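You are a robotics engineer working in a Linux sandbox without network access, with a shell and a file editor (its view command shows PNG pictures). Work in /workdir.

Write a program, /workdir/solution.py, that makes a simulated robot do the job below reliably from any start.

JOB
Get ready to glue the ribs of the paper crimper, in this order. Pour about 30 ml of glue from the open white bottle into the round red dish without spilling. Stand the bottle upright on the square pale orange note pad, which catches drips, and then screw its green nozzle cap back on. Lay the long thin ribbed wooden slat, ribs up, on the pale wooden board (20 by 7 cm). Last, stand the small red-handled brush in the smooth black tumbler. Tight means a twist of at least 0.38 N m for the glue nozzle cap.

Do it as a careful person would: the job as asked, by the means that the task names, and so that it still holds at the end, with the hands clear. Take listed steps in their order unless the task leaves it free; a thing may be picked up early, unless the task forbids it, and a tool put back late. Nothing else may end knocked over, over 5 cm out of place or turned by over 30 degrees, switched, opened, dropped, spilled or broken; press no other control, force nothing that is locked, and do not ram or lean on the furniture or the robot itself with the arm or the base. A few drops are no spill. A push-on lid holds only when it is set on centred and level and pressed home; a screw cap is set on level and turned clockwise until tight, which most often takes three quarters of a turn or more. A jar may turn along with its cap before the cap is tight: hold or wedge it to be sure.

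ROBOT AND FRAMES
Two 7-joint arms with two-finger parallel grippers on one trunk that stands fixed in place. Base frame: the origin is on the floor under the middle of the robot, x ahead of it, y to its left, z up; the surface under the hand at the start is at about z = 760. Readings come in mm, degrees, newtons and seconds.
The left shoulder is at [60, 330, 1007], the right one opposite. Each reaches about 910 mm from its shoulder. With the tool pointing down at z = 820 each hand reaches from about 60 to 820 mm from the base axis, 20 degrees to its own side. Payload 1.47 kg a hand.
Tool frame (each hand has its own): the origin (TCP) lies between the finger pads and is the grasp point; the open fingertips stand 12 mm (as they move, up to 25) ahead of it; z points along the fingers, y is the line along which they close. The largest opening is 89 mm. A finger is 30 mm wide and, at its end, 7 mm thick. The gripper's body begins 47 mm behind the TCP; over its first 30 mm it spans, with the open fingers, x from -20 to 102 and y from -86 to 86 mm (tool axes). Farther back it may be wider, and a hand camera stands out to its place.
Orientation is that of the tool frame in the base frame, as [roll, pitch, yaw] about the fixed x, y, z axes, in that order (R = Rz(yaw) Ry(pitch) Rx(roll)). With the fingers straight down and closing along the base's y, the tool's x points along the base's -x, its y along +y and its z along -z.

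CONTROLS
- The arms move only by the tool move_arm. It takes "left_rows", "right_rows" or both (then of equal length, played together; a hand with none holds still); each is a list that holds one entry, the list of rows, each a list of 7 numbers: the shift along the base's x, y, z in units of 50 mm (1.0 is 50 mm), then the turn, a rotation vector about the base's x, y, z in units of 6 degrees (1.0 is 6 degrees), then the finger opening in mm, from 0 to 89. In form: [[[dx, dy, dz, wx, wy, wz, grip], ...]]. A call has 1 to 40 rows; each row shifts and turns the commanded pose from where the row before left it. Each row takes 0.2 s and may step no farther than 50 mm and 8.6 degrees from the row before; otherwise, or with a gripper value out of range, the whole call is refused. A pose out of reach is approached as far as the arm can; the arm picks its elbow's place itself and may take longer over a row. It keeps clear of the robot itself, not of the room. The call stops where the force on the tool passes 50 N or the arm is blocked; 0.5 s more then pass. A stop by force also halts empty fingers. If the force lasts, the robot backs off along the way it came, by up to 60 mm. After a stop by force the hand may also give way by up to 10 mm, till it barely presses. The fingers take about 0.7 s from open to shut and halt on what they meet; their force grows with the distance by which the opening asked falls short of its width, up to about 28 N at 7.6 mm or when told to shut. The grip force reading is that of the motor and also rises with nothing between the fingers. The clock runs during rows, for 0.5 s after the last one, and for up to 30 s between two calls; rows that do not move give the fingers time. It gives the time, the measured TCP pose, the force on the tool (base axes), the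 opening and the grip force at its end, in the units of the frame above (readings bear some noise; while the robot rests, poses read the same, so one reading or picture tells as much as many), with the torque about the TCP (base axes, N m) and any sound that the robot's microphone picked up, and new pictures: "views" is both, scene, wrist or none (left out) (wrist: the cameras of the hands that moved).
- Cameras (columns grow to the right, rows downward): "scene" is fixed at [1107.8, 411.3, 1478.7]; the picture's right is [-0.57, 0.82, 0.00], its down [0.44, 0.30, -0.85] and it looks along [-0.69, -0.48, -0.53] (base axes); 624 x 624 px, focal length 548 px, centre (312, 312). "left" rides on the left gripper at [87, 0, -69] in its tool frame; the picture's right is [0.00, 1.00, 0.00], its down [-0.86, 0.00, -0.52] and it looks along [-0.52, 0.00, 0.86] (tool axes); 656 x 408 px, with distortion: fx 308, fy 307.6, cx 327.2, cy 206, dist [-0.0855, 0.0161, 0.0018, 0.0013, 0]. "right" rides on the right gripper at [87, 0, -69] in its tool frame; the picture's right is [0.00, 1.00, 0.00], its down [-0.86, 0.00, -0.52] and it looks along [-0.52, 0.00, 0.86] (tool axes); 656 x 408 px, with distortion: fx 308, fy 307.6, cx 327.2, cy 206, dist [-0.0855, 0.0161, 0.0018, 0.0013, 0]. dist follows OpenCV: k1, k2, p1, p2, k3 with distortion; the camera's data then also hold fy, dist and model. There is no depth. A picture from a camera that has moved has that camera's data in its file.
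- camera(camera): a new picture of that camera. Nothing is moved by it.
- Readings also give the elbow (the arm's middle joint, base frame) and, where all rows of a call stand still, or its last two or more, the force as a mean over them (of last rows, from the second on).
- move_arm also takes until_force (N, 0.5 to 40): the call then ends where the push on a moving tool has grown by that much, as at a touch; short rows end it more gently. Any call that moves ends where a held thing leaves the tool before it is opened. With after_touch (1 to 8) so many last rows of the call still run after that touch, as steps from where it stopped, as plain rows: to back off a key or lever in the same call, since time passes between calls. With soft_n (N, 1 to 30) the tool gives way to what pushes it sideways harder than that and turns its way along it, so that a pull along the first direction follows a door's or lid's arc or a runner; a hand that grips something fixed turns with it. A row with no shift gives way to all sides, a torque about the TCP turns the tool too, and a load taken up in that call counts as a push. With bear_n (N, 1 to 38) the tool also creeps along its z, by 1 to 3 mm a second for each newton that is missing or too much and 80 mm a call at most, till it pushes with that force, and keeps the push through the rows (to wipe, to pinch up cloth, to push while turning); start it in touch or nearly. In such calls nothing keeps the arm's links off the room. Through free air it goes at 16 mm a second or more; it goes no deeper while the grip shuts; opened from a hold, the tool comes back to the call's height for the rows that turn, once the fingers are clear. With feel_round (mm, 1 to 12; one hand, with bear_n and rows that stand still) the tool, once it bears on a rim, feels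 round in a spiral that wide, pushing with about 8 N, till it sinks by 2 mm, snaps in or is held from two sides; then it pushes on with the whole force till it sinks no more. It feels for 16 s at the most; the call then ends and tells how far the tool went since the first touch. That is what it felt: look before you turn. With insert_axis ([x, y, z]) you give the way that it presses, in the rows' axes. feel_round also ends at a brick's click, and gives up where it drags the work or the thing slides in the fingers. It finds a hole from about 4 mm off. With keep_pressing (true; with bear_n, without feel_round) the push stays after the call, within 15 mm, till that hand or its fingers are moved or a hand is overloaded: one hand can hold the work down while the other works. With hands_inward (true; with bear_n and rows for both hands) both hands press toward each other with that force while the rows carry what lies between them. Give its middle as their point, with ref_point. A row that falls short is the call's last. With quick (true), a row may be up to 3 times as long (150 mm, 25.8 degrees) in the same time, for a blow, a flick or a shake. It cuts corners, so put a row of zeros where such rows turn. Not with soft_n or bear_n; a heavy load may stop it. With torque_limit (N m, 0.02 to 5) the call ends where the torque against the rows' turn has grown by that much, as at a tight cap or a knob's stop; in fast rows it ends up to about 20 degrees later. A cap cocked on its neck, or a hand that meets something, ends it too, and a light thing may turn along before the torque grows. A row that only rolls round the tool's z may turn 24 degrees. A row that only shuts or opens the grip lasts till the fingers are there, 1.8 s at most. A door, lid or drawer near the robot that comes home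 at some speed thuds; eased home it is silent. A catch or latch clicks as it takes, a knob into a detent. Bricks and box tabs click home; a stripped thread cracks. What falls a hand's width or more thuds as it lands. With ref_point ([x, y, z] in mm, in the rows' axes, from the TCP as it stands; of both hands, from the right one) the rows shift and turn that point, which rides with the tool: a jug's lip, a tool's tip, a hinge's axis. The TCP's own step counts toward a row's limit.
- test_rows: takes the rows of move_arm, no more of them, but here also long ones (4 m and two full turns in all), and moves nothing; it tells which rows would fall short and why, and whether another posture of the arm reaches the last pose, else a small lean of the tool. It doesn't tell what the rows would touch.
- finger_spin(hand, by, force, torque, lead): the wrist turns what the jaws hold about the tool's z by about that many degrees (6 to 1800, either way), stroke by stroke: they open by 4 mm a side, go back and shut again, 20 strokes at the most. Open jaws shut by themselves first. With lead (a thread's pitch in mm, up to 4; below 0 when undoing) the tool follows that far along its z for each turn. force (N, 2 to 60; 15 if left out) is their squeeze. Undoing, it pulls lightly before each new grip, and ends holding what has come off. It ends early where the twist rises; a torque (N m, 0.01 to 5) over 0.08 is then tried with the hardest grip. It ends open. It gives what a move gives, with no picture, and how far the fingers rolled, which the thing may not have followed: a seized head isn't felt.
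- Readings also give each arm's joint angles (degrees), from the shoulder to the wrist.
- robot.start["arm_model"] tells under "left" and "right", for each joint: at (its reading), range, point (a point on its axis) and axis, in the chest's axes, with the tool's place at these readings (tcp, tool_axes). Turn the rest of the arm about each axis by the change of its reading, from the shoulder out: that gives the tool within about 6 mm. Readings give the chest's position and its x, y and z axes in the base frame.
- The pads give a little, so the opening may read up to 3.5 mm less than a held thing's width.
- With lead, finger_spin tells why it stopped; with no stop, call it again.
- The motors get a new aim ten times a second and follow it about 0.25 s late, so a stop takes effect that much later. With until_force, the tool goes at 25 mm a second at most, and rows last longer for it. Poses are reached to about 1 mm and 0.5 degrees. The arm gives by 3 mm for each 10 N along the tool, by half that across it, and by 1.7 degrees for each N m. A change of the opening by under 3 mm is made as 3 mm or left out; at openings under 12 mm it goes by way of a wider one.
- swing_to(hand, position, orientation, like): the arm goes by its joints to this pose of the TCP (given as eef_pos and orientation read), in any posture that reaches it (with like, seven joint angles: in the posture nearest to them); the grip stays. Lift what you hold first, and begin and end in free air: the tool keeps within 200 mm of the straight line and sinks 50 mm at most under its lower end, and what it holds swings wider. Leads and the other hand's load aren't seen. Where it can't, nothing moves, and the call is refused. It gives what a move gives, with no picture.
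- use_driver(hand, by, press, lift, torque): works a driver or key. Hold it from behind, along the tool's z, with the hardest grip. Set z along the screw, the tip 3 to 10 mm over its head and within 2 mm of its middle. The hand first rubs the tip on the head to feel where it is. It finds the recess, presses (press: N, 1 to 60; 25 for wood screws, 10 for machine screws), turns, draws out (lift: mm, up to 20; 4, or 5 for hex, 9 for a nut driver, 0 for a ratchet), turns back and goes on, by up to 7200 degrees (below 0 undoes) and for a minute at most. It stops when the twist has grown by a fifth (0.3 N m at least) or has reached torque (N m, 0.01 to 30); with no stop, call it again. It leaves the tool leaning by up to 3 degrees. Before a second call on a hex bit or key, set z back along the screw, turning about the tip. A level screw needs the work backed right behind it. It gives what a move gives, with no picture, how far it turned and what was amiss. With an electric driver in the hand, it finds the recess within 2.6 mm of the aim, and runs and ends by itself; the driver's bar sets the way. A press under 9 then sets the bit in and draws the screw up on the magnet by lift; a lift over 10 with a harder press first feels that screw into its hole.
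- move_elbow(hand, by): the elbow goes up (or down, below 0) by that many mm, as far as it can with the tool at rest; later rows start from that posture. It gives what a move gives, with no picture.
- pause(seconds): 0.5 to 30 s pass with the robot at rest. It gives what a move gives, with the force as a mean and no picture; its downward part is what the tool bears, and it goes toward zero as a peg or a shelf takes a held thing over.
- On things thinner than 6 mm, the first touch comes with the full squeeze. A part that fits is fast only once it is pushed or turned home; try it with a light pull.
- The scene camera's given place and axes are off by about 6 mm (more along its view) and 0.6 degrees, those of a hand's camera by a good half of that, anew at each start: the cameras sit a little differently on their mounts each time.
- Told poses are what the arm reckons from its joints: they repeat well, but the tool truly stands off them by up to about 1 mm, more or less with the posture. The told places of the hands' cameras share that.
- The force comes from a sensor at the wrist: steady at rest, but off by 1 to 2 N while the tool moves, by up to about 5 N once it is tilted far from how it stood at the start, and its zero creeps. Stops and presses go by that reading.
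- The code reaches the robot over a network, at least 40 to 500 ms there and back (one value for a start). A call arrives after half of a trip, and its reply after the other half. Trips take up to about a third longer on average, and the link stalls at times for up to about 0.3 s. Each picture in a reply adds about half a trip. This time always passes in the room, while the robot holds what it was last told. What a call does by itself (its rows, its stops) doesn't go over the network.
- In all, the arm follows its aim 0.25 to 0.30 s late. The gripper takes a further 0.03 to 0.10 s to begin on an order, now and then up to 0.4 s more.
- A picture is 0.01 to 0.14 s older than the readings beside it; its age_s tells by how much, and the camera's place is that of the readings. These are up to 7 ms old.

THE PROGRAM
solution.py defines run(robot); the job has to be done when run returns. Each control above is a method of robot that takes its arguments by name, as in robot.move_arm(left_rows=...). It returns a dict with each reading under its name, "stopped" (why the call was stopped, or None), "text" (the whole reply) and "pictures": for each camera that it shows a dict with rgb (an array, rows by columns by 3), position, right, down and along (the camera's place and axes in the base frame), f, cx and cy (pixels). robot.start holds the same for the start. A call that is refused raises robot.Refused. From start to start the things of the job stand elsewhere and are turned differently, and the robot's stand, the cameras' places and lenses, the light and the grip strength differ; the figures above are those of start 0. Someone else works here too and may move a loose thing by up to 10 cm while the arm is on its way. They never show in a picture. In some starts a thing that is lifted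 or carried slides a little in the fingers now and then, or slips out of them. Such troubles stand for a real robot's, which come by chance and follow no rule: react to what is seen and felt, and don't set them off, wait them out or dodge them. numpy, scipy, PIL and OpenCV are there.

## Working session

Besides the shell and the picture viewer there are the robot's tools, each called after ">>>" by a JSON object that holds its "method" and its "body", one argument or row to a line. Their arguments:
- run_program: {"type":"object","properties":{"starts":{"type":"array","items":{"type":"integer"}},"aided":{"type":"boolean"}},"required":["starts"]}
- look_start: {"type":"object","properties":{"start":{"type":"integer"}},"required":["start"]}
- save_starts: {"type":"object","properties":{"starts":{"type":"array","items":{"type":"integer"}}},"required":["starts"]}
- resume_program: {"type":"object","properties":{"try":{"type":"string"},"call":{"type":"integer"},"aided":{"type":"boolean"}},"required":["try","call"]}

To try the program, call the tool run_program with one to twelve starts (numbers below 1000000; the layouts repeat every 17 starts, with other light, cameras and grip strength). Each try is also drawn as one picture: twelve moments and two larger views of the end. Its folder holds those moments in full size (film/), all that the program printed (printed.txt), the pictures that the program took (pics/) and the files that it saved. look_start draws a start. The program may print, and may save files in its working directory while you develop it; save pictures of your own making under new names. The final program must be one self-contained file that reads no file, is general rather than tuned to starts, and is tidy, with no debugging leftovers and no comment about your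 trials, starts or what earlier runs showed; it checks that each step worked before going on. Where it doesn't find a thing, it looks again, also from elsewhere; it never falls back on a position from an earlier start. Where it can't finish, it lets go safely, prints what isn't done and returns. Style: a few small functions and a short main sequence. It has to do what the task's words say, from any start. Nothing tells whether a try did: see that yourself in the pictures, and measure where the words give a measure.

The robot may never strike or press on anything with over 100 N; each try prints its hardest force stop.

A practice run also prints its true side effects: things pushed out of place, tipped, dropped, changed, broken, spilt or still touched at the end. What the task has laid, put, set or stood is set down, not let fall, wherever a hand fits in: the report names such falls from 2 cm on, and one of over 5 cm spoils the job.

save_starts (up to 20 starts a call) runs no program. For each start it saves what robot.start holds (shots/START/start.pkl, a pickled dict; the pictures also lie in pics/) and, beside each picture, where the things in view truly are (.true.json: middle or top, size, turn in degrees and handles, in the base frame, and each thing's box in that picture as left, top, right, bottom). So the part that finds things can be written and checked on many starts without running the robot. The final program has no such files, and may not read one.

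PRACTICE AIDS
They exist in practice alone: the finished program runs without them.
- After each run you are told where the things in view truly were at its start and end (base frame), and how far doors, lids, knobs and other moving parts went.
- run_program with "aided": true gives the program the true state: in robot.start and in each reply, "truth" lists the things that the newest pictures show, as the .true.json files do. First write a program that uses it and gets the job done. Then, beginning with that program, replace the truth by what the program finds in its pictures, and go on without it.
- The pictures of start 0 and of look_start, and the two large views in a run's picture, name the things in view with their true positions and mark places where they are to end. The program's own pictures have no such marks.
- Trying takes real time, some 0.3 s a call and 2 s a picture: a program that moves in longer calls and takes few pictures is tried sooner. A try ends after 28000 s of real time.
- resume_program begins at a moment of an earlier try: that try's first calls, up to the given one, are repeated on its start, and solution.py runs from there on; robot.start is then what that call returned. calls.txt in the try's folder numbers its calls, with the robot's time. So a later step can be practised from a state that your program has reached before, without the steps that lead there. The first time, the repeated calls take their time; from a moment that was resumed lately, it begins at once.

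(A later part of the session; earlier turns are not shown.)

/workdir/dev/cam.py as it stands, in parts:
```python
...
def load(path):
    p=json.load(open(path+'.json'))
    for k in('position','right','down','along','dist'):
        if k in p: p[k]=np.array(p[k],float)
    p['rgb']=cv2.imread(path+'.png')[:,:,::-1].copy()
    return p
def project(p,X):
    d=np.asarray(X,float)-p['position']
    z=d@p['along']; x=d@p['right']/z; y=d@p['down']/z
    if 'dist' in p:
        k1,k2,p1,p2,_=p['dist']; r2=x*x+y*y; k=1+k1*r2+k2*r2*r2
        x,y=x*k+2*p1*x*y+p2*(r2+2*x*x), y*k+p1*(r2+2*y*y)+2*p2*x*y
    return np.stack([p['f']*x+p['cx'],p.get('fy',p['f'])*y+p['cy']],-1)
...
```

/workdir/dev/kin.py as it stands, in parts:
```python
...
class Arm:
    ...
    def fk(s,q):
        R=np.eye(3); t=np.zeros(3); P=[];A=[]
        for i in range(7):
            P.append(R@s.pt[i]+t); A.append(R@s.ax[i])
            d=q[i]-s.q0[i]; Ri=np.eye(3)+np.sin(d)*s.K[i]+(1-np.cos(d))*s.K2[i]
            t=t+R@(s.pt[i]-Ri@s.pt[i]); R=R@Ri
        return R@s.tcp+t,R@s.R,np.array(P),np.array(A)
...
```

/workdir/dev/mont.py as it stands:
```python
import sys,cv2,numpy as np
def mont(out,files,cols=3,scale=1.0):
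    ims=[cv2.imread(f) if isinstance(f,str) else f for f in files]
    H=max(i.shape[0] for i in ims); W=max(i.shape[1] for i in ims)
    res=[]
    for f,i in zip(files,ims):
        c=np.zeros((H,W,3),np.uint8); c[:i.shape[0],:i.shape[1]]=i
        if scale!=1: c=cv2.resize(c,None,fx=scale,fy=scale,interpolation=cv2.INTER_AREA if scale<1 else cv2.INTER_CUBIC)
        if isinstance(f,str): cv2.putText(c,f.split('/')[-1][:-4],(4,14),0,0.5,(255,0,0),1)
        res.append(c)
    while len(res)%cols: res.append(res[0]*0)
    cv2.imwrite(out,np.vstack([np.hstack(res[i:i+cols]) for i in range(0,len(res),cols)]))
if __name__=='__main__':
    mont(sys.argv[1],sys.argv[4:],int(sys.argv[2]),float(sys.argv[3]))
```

>>> {"method": "resume_program", "body": {
  "try": "004_start12",
  "call": 5,
  "aided": true
}}

```text
start 12: the program ran to its end; ended at 282 s after 163 calls; force stops 0; side effects: glue bottle is still touched; picture: runs/005_start12/film.png
truly, at the start (base frame, mm): white glue bottle middle [522.0, -167.0, 823.0], turned -150.0 degrees; glue dish middle [411.0, 86.0, 783.0], turned 173.0 degrees; sticky notes middle [265.0, 144.0, 765.0], turned -94.0 degrees; three-rib crimper slat middle [634.0, -108.0, 762.0], turned -88.0 degrees; scrap board middle [542.0, -325.0, 766.0], turned -77.0 degrees; glue brush middle [334.0, -159.0, 765.0], turned -79.0 degrees; black tumbler middle [566.0, 114.0, 823.0], turned -65.0 degrees; stapler arm middle [535.0, 271.0, 801.0], turned to -0.0 degrees (shut 0.0, open 9.0); glue nozzle cap middle [410.0, -50.0, 783.0], turned 90.0 degrees; eraser middle [640.0, 220.0, 766.0], turned 120.0 degrees; stapler middle [535.0, 270.0, 776.0], turned 98.0 degrees; binder clip handle middle [655.0,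 332.0, 779.0], turned to -0.0 degrees (shut 0.0, open 42.0); binder clip handle middle [612.0, 361.0, 779.0], turned to -0.0 degrees (shut 0.0, open 42.0)
truly, at the end (base frame, mm): white glue bottle middle [522.0, -167.0, 823.0], turned -157.0 degrees; glue dish middle [411.0, 86.0, 783.0], turned 173.0 degrees; sticky notes middle [265.0, 144.0, 765.0], turned -94.0 degrees; three-rib crimper slat middle [634.0, -108.0, 762.0], turned -88.0 degrees; scrap board middle [542.0, -325.0, 766.0], turned -77.0 degrees; glue brush middle [334.0, -159.0, 765.0], turned -79.0 degrees; black tumbler middle [566.0, 114.0, 823.0], turned -65.0 degrees; stapler arm middle [535.0, 271.0, 801.0], turned to -0.0 degrees (shut 0.0, open 9.0); stapler middle [535.0, 270.0, 776.0], turned 98.0 degrees; glue nozzle cap middle [410.0, -50.0, 783.0], turned 90.0 degrees; eraser middle [640.0, 220.0, 766.0], turned 120.0 degrees; binder clip handle middle [612.0, 361.0, 779.0], turned to -0.0 degrees (shut 0.0, open 42.0); binder clip middle [614.0, 361.0, 767.0], turned 110.0 degrees; glue stick cap middle [430.0, 480.0, 842.0], turned 90.0 degrees; glue stick middle [430.0, 480.0, 804.0], turned 90.0 degrees; binder clip handle middle [655.0, 332.0, 779.0], turned to -0.0 degrees (shut 0.0, open 42.0)
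truly, parts that move: stapler arm turns from 0 (shut) to 9 (open) degrees: -0 at the start, -0 to -0 on the way, -0 at the end; binder clip handle turns from 0 (shut) to 42 (open) degrees: -0 at the start, -0 to -0 on the way, -0 at the end; binder clip handle turns from 0 (shut) to 42 (open) degrees: -0 at the start, -0 to -0 on the way, -0 at the end; binder clip handle turns from 0 (shut) to 42 (open) degrees: -0 at the start, -0 to -0 on the way, -0 at the end
7, 845.7] [179.8, 28.1, 57.8] F [0.2, -1.1, -1.3] [0.14, -1.19, -1.34] T [0.13, 0.05, -0.06] w 39.6 27.1 q [15.9, 39.6, 44.6, 92.8, -25.6, 88.2, 10.2] None []
tilt75 t 148.3 [372.8, 23.0, 843.2] [-179.8, 9.8, 58.0] F [0.3, -1.1, -0.7] None T [0.18, 0.03, -0.02] w 39.6 26.5 q [2.4, 24.9, 50.9, 115.2, -22.9, 60.9, 7.6] None []
tilt60 t 150.4 [373.4, 26.5, 843.1] [179.9, -4.8, 58.0] F [0.1, -0.6, -0.7] None T [0.1, 0.01, 0.01] w 39.6 27.2 q [-6.7, 15.0, 55.7, 129.8, -18.8, 38.4, 4.0] None []
WEIGH [2.28, 1.2, 2.22, 1.4, 2.32] 0.9600000000000004 {'name': 'white glue bottle', 'centre': [521.0, -166.0, 823.0], 'size': [58.0, 40.0, 126.0], 'yaw': -155.0, 'tilt': 0, 'foot_top_z': [760.0, 886.0]}
tilt96 t 214.7 [372.9, 25.3, 847.0] [180.0, 30.9, 58.0] F [0.2, -1.3, -1.6] None T [0.14, 0.05, -0.06] w 39.6 27.3 q [18.3, 41.7, 43.1, 89.0, -25.3, 92.2, 9.8] None []
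rest t 216.3 [373.1, 25.0, 846.8] [-179.9, 30.9, 57.9] F [0.1, -1.2, -1.7] [-0.07, -1.31, -1.56] T [0.1, 0.03, -0.05] w 39.6 27.9 q [18.2, 41.7, 43.1, 89.0, -25.3, 92.2, 9.8] None []
rest t 218.1 [373.1, 25.0, 846.8] [-179.9, 30.9, 57.9] F [0.0, -1.4, -1.4] [-0.11, -1.32, -1.48] T [0.14, 0.02, -0.05] w 39.6 27.8 q [18.2, 41.7, 43.1, 89.0, -25.3, 92.2, 9.8] None []
rest t 219.8 [373.1, 25.0, 846.8] [-179.9, 30.9, 57.9] F [-0.2, -1.2, -1.3] [-0.11, -1.3, -1.43] T [0.12, -0.01, -0.04] w 39.6 28.0 q [18.2, 41.7, 43.1, 89.0, -25.3, 92.2, 9.8] None []
rest t 221.6 [373.1, 25.0, 846.8] [-179.9, 30.9, 57.9] F [-0.1, -1.4, -1.4] [-0.12, -1.28, -1.4] T [0.14, 0.01, -0.05] w 39.6 28.4 q [18.2, 41.7, 43.1, 89.0, -25.3, 92.2, 9.8] None []
rest t 223.3 [373.1, 25.0, 846.8] [-179.9, 30.9, 57.9] F [-0.1, -1.3, -1.4] [-0.12, -1.31, -1.42] T [0.13, 0.01, -0.05] w 39.6 28.1 q [18.2, 41.7, 43.1, 89.0, -25.3, 92.2, 9.8] None []
rest t 225.1 [373.1, 25.0, 846.8] [-179.9, 30.9, 57.9] F [-0.1, -1.1, -1.4] [-0.12, -1.32, -1.38] T [0.1, 0.0, -0.03] w 39.6 27.6 q [18.2, 41.7, 43.1, 89.0, -25.3, 92.2, 9.8] None []
tilt75 t 226.8 [371.8, 23.8, 842.5] [-180.0, 10.0, 58.3] F [-0.7, -1.0, -0.9] None T [0.14, -0.1, 0.0] w 39.6 27.4 q [3.5, 24.9, 50.0, 114.9, -22.8, 61.1, 7.5] None []
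tilt60 t 228.3 [374.6, 27.3, 843.0] [-180.0, -4.9, 57.7] F [-0.2, -0.7, -0.3] None T [0.1, -0.03, 0.01] w 39.6 27.4 q [-5.7, 14.8, 54.6, 129.7, -18.4, 38.1, 4.0] None []
WEIGH [2.37, 1.45, 2.32, 1.46, 2.32] 0.8775 {'name': 'white glue bottle', 'centre': [522.0, -167.0, 823.0], 'size': [58.0, 40.0, 126.0], 'yaw': -157.0, 'tilt': 0, 'foot_top_z': [760.0, 886.0]}
```

```bash
cd /workdir; sed -E 's/ w [0-9.]+ [0-9.]+ q \[[^]]*\]//' runs/005_start12/printed.txt | cut -c1-200; ls runs/005_start12/pics/*.png | xargs -n1 basename | tr '\n' ' '; python3 dev/mont.py my/m.png 5 0.6 $(ls runs/005_start12/pics/*_right.png);  python3 dev/mont.py my/m2.png 3 1 $(ls runs/005_start12/pics/*_left.png)
```

```text
WEIGH [2.17, 0.84, 2.15, 0.86, 2.12] 1.2974999999999999 {'name': 'white glue bottle', 'centre': [521.0, -166.0, 823.0], 'size': [58.0, 40.0, 126.0], 'yaw': -150.0, 'tilt': 0, 'foot_top_z': [760.0, 886
tilt90 t 56.5 [372.0, 24.0, 845.2] [179.8, 25.0, 57.7] F [0.3, -0.1, -1.9] None T [-0.01, 0.06, -0.01] None []
rest t 58.0 [371.7, 24.3, 845.2] [179.8, 25.0, 57.7] F [0.0, -0.9, -1.9] [-0.14, -0.81, -1.89] T [0.08, 0.02, -0.03] None []
rest t 59.8 [371.6, 24.3, 845.1] [179.8, 25.0, 57.7] F [-0.2, -0.7, -1.8] [-0.12, -0.84, -1.85] T [0.06, 0.0, -0.02] None []
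rest t 61.5 [371.7, 24.3, 845.1] [179.8, 25.0, 57.7] F [-0.1, -0.7, -1.7] [-0.16, -0.79, -1.81] T [0.07, 0.0, -0.02] None []
rest t 63.3 [371.7, 24.3, 845.1] [179.8, 25.0, 57.7] F [0.0, -0.7, -1.8] [-0.17, -0.8, -1.83] T [0.05, 0.02, -0.02] None []
rest t 65.0 [371.7, 24.3, 845.2] [179.8, 25.0, 57.7] F [-0.1, -0.8, -1.7] [-0.14, -0.79, -1.8] T [0.07, 0.0, -0.02] None []
rest t 66.8 [371.6, 24.3, 845.2] [179.8, 25.0, 57.8] F [-0.1, -0.7, -1.7] [-0.16, -0.78, -1.77] T [0.05, 0.0, -0.01] None []
tilt75 t 68.3 [372.1, 23.4, 843.2] [-179.9, 9.9, 58.1] F [-0.3, -0.3, -1.8] None T [0.03, -0.05, 0.02] None []
tilt60 t 69.6 [374.8, 26.8, 842.8] [-180.0, -5.1, 58.2] F [-0.5, -0.3, -0.9] None T [0.05, -0.09, 0.0] None []
WEIGH [2.47, 1.16, 2.41, 1.18, 2.34] 1.2375000000000003 {'name': 'white glue bottle', 'centre': [522.0, -166.0, 823.0], 'size': [58.0, 40.0, 126.0], 'yaw': -151.0, 'tilt': 0, 'foot_top_z': [760.0, 886
tilt93 t 136.5 [372.6, 24.8, 845.4] [179.8, 28.2, 57.8] F [0.2, -0.8, -1.5] None T [0.09, 0.04, -0.05] None []
rest t 138.1 [372.6, 24.7, 845.6] [179.8, 28.1, 57.8] F [0.1, -1.3, -1.6] [0.04, -1.13, -1.48] T [0.13, 0.04, -0.06] None []
rest t 139.8 [372.6, 24.7, 845.6] [179.8, 28.1, 57.8] F [0.1, -1.2, -1.3] [0.07, -1.14, -1.43] T [0.14, 0.02, -0.05] None []
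rest t 141.6 [372.6, 24.7, 845.7] [179.8, 28.1, 57.8] F [0.2, -1.2, -1.3] [0.12, -1.12, -1.36] T [0.14, 0.03, -0.06] None []
rest t 143.3 [372.6, 24.7, 845.7] [179.8, 28.1, 57.8] F [0.3, -1.2, -1.3] [0.1, -1.16, -1.33] T [0.14, 0.05, -0.06] None []
rest t 145.0 [372.6, 24.7, 845.7] [179.8, 28.1, 57.8] F [0.2, -1.1, -1.4] [0.11, -1.15, -1.35] T [0.12, 0.05, -0.06] None []
rest t 146.8 [372.6, 24.7, 845.7] [179.8, 28.1, 57.8] F [0.2, -1.1, -1.3] [0.14, -1.19, -1.34] T [0.13, 0.05, -0.06] None []
tilt75 t 148.3 [372.8, 23.0, 843.2] [-179.8, 9.8, 58.0] F [0.3, -1.1, -0.7] None T [0.18, 0.03, -0.02] None []
tilt60 t 150.4 [373.4, 26.5, 843.1] [179.9, -4.8, 58.0] F [0.1, -0.6, -0.7] None T [0.1, 0.01, 0.01] None []
WEIGH [2.28, 1.2, 2.22, 1.4, 2.32] 0.9600000000000004 {'name': 'white glue bottle', 'centre': [521.0, -166.0, 823.0], 'size': [58.0, 40.0, 126.0], 'yaw': -155.0, 'tilt': 0, 'foot_top_z': [760.0, 886.0
tilt96 t 214.7 [372.9, 25.3, 847.0] [180.0, 30.9, 58.0] F [0.2, -1.3, -1.6] None T [0.14, 0.05, -0.06] None []
rest t 216.3 [373.1, 25.0, 846.8] [-179.9, 30.9, 57.9] F [0.1, -1.2, -1.7] [-0.07, -1.31, -1.56] T [0.1, 0.03, -0.05] None []
rest t 218.1 [373.1, 25.0, 846.8] [-179.9, 30.9, 57.9] F [0.0, -1.4, -1.4] [-0.11, -1.32, -1.48] T [0.14, 0.02, -0.05] None []
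rest t 219.8 [373.1, 25.0, 846.8] [-179.9, 30.9, 57.9] F [-0.2, -1.2, -1.3] [-0.11, -1.3, -1.43] T [0.12, -0.01, -0.04] None []
rest t 221.6 [373.1, 25.0, 846.8] [-179.9, 30.9, 57.9] F [-0.1, -1.4, -1.4] [-0.12, -1.28, -1.4] T [0.14, 0.01, -0.05] None []
rest t 223.3 [373.1, 25.0, 846.8] [-179.9, 30.9, 57.9] F [-0.1, -1.3, -1.4] [-0.12, -1.31, -1.42] T [0.13, 0.01, -0.05] None []
rest t 225.1 [373.1, 25.0, 846.8] [-179.9, 30.9, 57.9] F [-0.1, -1.1, -1.4] [-0.12, -1.32, -1.38] T [0.1, 0.0, -0.03] None []
tilt75 t 226.8 [371.8, 23.8, 842.5] [-180.0, 10.0, 58.3] F [-0.7, -1.0, -0.9] None T [0.14, -0.1, 0.0] None []
tilt60 t 228.3 [374.6, 27.3, 843.0] [-180.0, -4.9, 57.7] F [-0.2, -0.7, -0.3] None T [0.1, -0.03, 0.01] None []
WEIGH [2.37, 1.45, 2.32, 1.46, 2.32] 0.8775 {'name': 'white glue bottle', 'centre': [522.0, -167.0, 823.0], 'size': [58.0, 40.0, 126.0], 'yaw': -157.0, 'tilt': 0, 'foot_top_z': [760.0, 886.0]}
037_left.png 038_right.png 043_right.png 045_right.png 047_right.png 050_right.png 052_right.png 054_right.png 058_right.png 061_right.png 064_right.png 065_left.png 091_left.png 102_right.png 104_right.png 107_right.png 109_right.png 111_right.png 113_right.png 117_right.png 119_right.png 122_right.png 123_left.png 147_left.png 157_right.png 160_right.png 162_right.png 164_right.png 166_right.png 168_right.png 171_right.png 174_right.png 176_right.png 177_left.png 201_left.png 
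```

View /workdir/my/m.png

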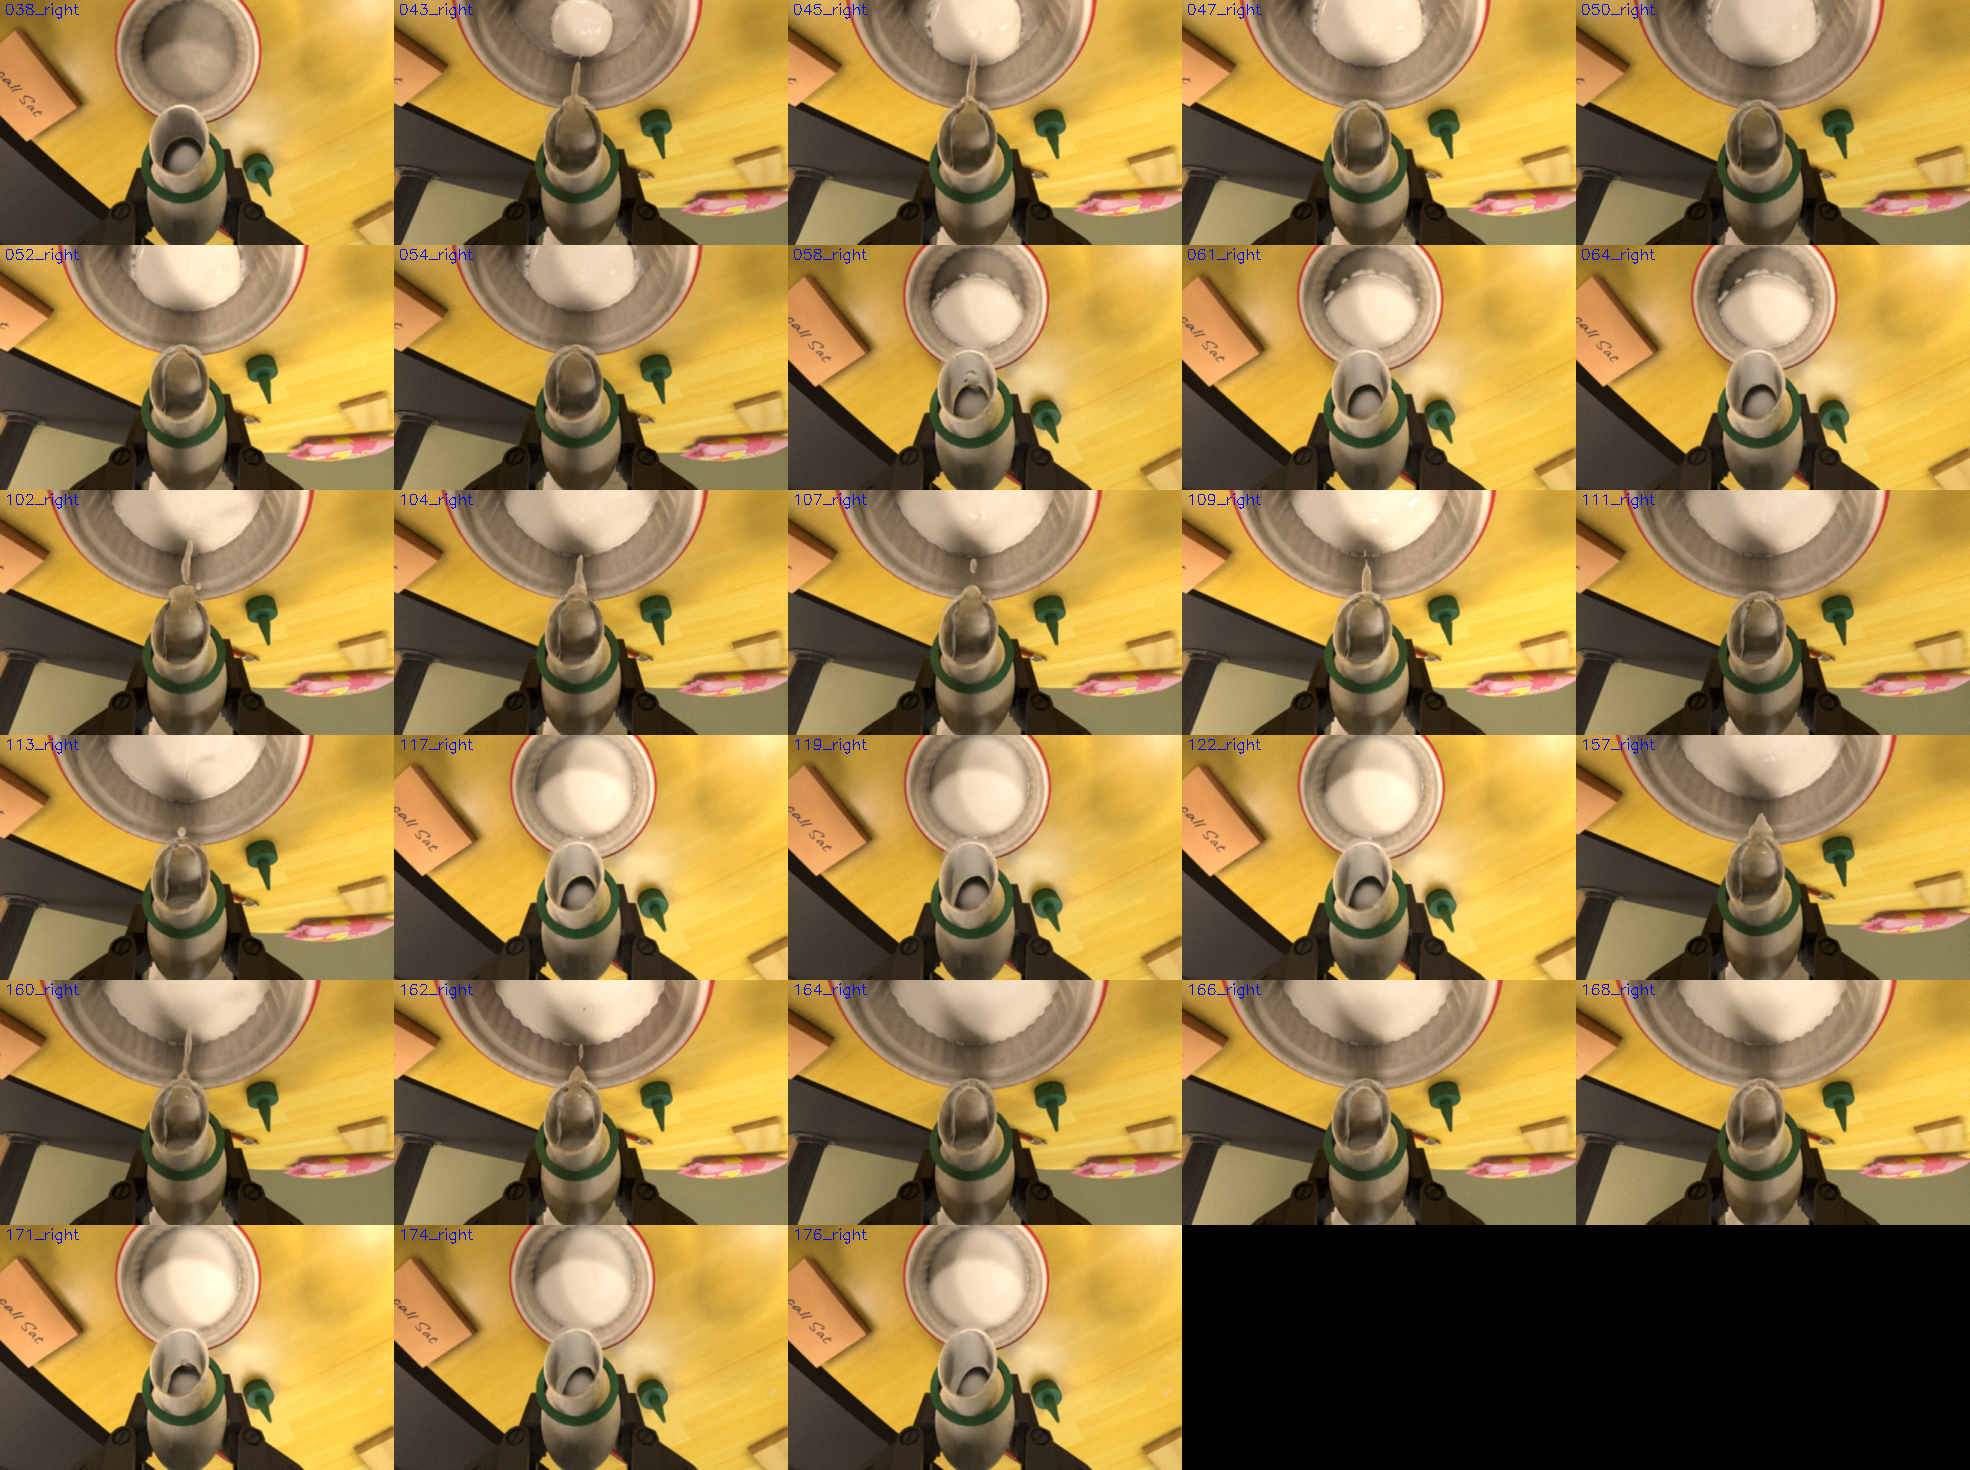

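```bash
cd /workdir; python3 -c "
import sys; sys.path.insert(0,'dev')
from cam import *; from mont import mont
d='runs/005_start12/pics/'
ims=[]
for n in ['038_right','064_right','122_right','176_right']:
    im=cv2.imread(d+n+'.png')[0:220,190:450]; ims.append(cv2.resize(im,None,fx=1.9,fy=1.9,interpolation=cv2.INTER_CUBIC))
for n in ['037_left','091_left','147_left','201_left']:
    im=cv2.imread(d+n+'.png')[60:205,245:405]; ims.append(cv2.resize(im,None,fx=3,fy=3,interpolation=cv2.INTER_CUBIC))
for n in ['043_right','054_right','113_right','168_right']:
    im=cv2.imread(d+n+'.png')[0:230,130:480]; ims.append(cv2.resize(im,None,fx=1.4,fy=1.4,interpolation=cv2.INTER_CUBIC))
mont('my/m.png',ims,4)
"
```

```text
(no output)
```

View /workdir/my/m.png

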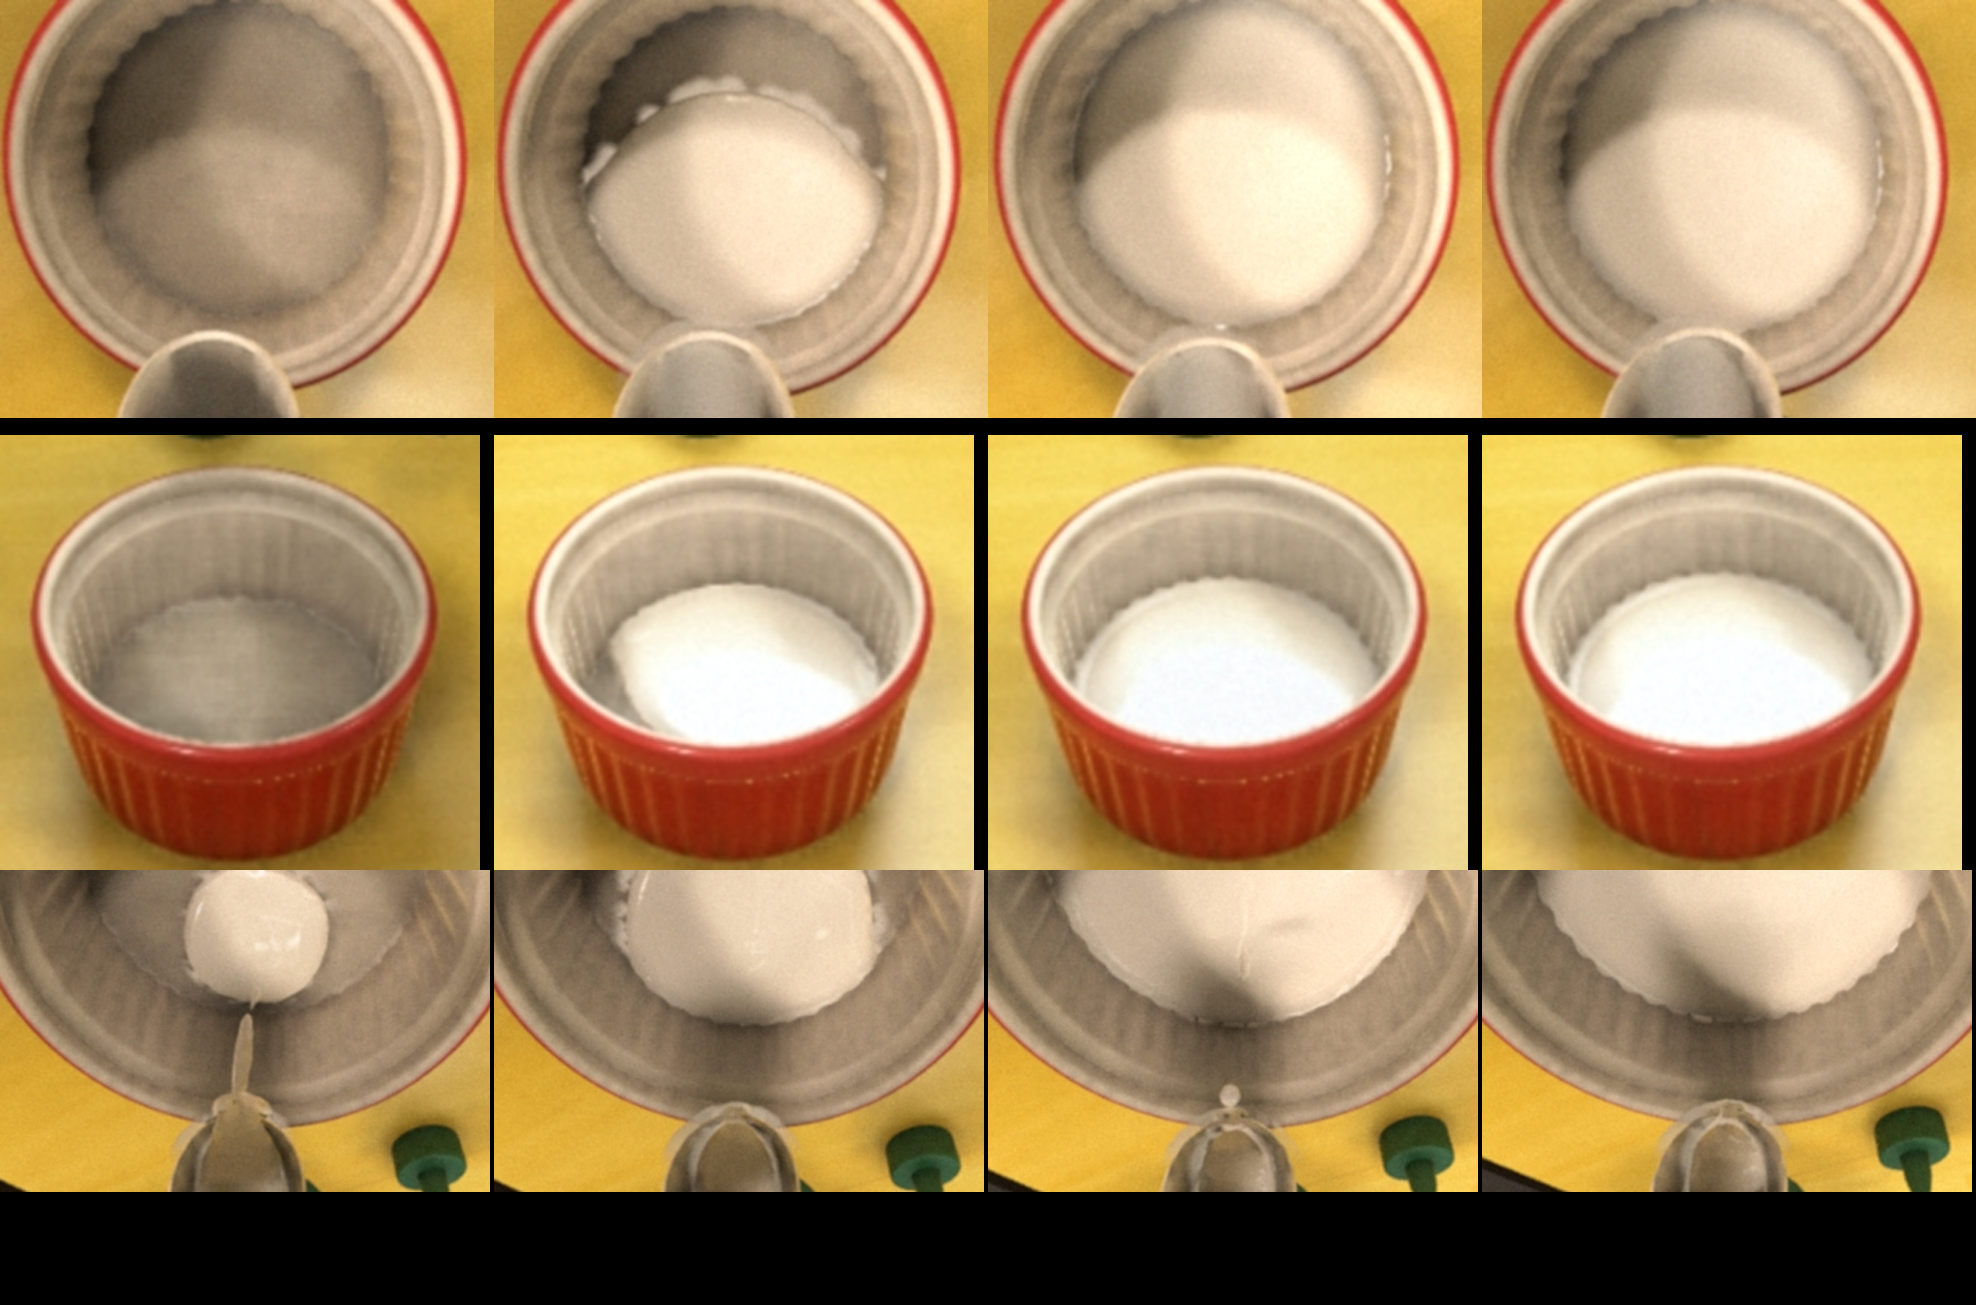

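```bash
cd /workdir; cat > dev/t3.py <<'EOF'
import sys; sys.path.insert(0,'dev')
from kin import *; from cam import *; from mont import mont
def spheres(a,q,h):
    p,R,P,A=a.fk(q); s=1 if h=='left' else -1
    fa=A[4]*(-s)   # forearm direction towards the wrist
    ua=A[2]*(-s)
    S=[]
    W=P[5]; E=P[3]; Sh=P[1]
    side=A[5]*s
    for d in (150,200,250): S.append((p-R[:,2]*(d+15),42))
    S+=[(W,48),(W+side*65,46),(W+side*65-fa*60,42),(W+side*40-fa*120,45),(W-fa*180,46),(W-fa*240,48),(W-fa*300,52)]
    S+=[(E,55),(E+A[3]*s*65,50),(E-A[3]*s*65,50),(Sh+ua*200,52),(Sh+ua*130,55),(Sh+A[1]*s*70,55),(Sh-A[1]*s*70,55),(Sh,60),(Sh-[0,0,90],58),(Sh-[0,0,180],55)]
    return S
ims=[]
L=[(s,None,None) for s in (6,1,2,12,16)]
for s,_,_ in L:
    st=pickle.load(open(f'shots/{s}/start.pkl','rb')); p=st['pictures']['scene']; im=cv2.resize(p['rgb'][:,:,::-1].copy(),None,fx=1,fy=1)
    for h in('left','right'):
        a=Arm(st,h)
        for i,(c,r) in enumerate(spheres(a,a.q0,h)):
            u=project(p,c); cv2.circle(im,tuple(int(x) for x in u),int(r*p['f']/((c-p['position'])@p['along'])),(0,0,255) if i<10 else (255,0,0),1)
    for z in(760,1000,1300):
        cv2.circle(im,tuple(int(x) for x in project(p,[0,0,z])),3,(0,255,0),-1)
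    ims.append(im)
st=pickle.load(open('shots/0/start.pkl','rb')); p=load('runs/002_start0/pics/031_scene'); im=p['rgb'][:,:,::-1].copy()
for i,(c,r) in enumerate(spheres(Arm(st,'right'),np.radians([-17.9, 1.3, 44.6, 160.2, 155.1, 62.2, -172.7]),'right')):
    u=project(p,c); cv2.circle(im,tuple(int(x) for x in u),int(r*p['f']/((c-p['position'])@p['along'])),(0,0,255) if i<10 else (255,0,0),1)
ims.append(im)
mont('my/m.png',ims,3)
EOF
python3 dev/t3.py
```

```text
(no output)
```

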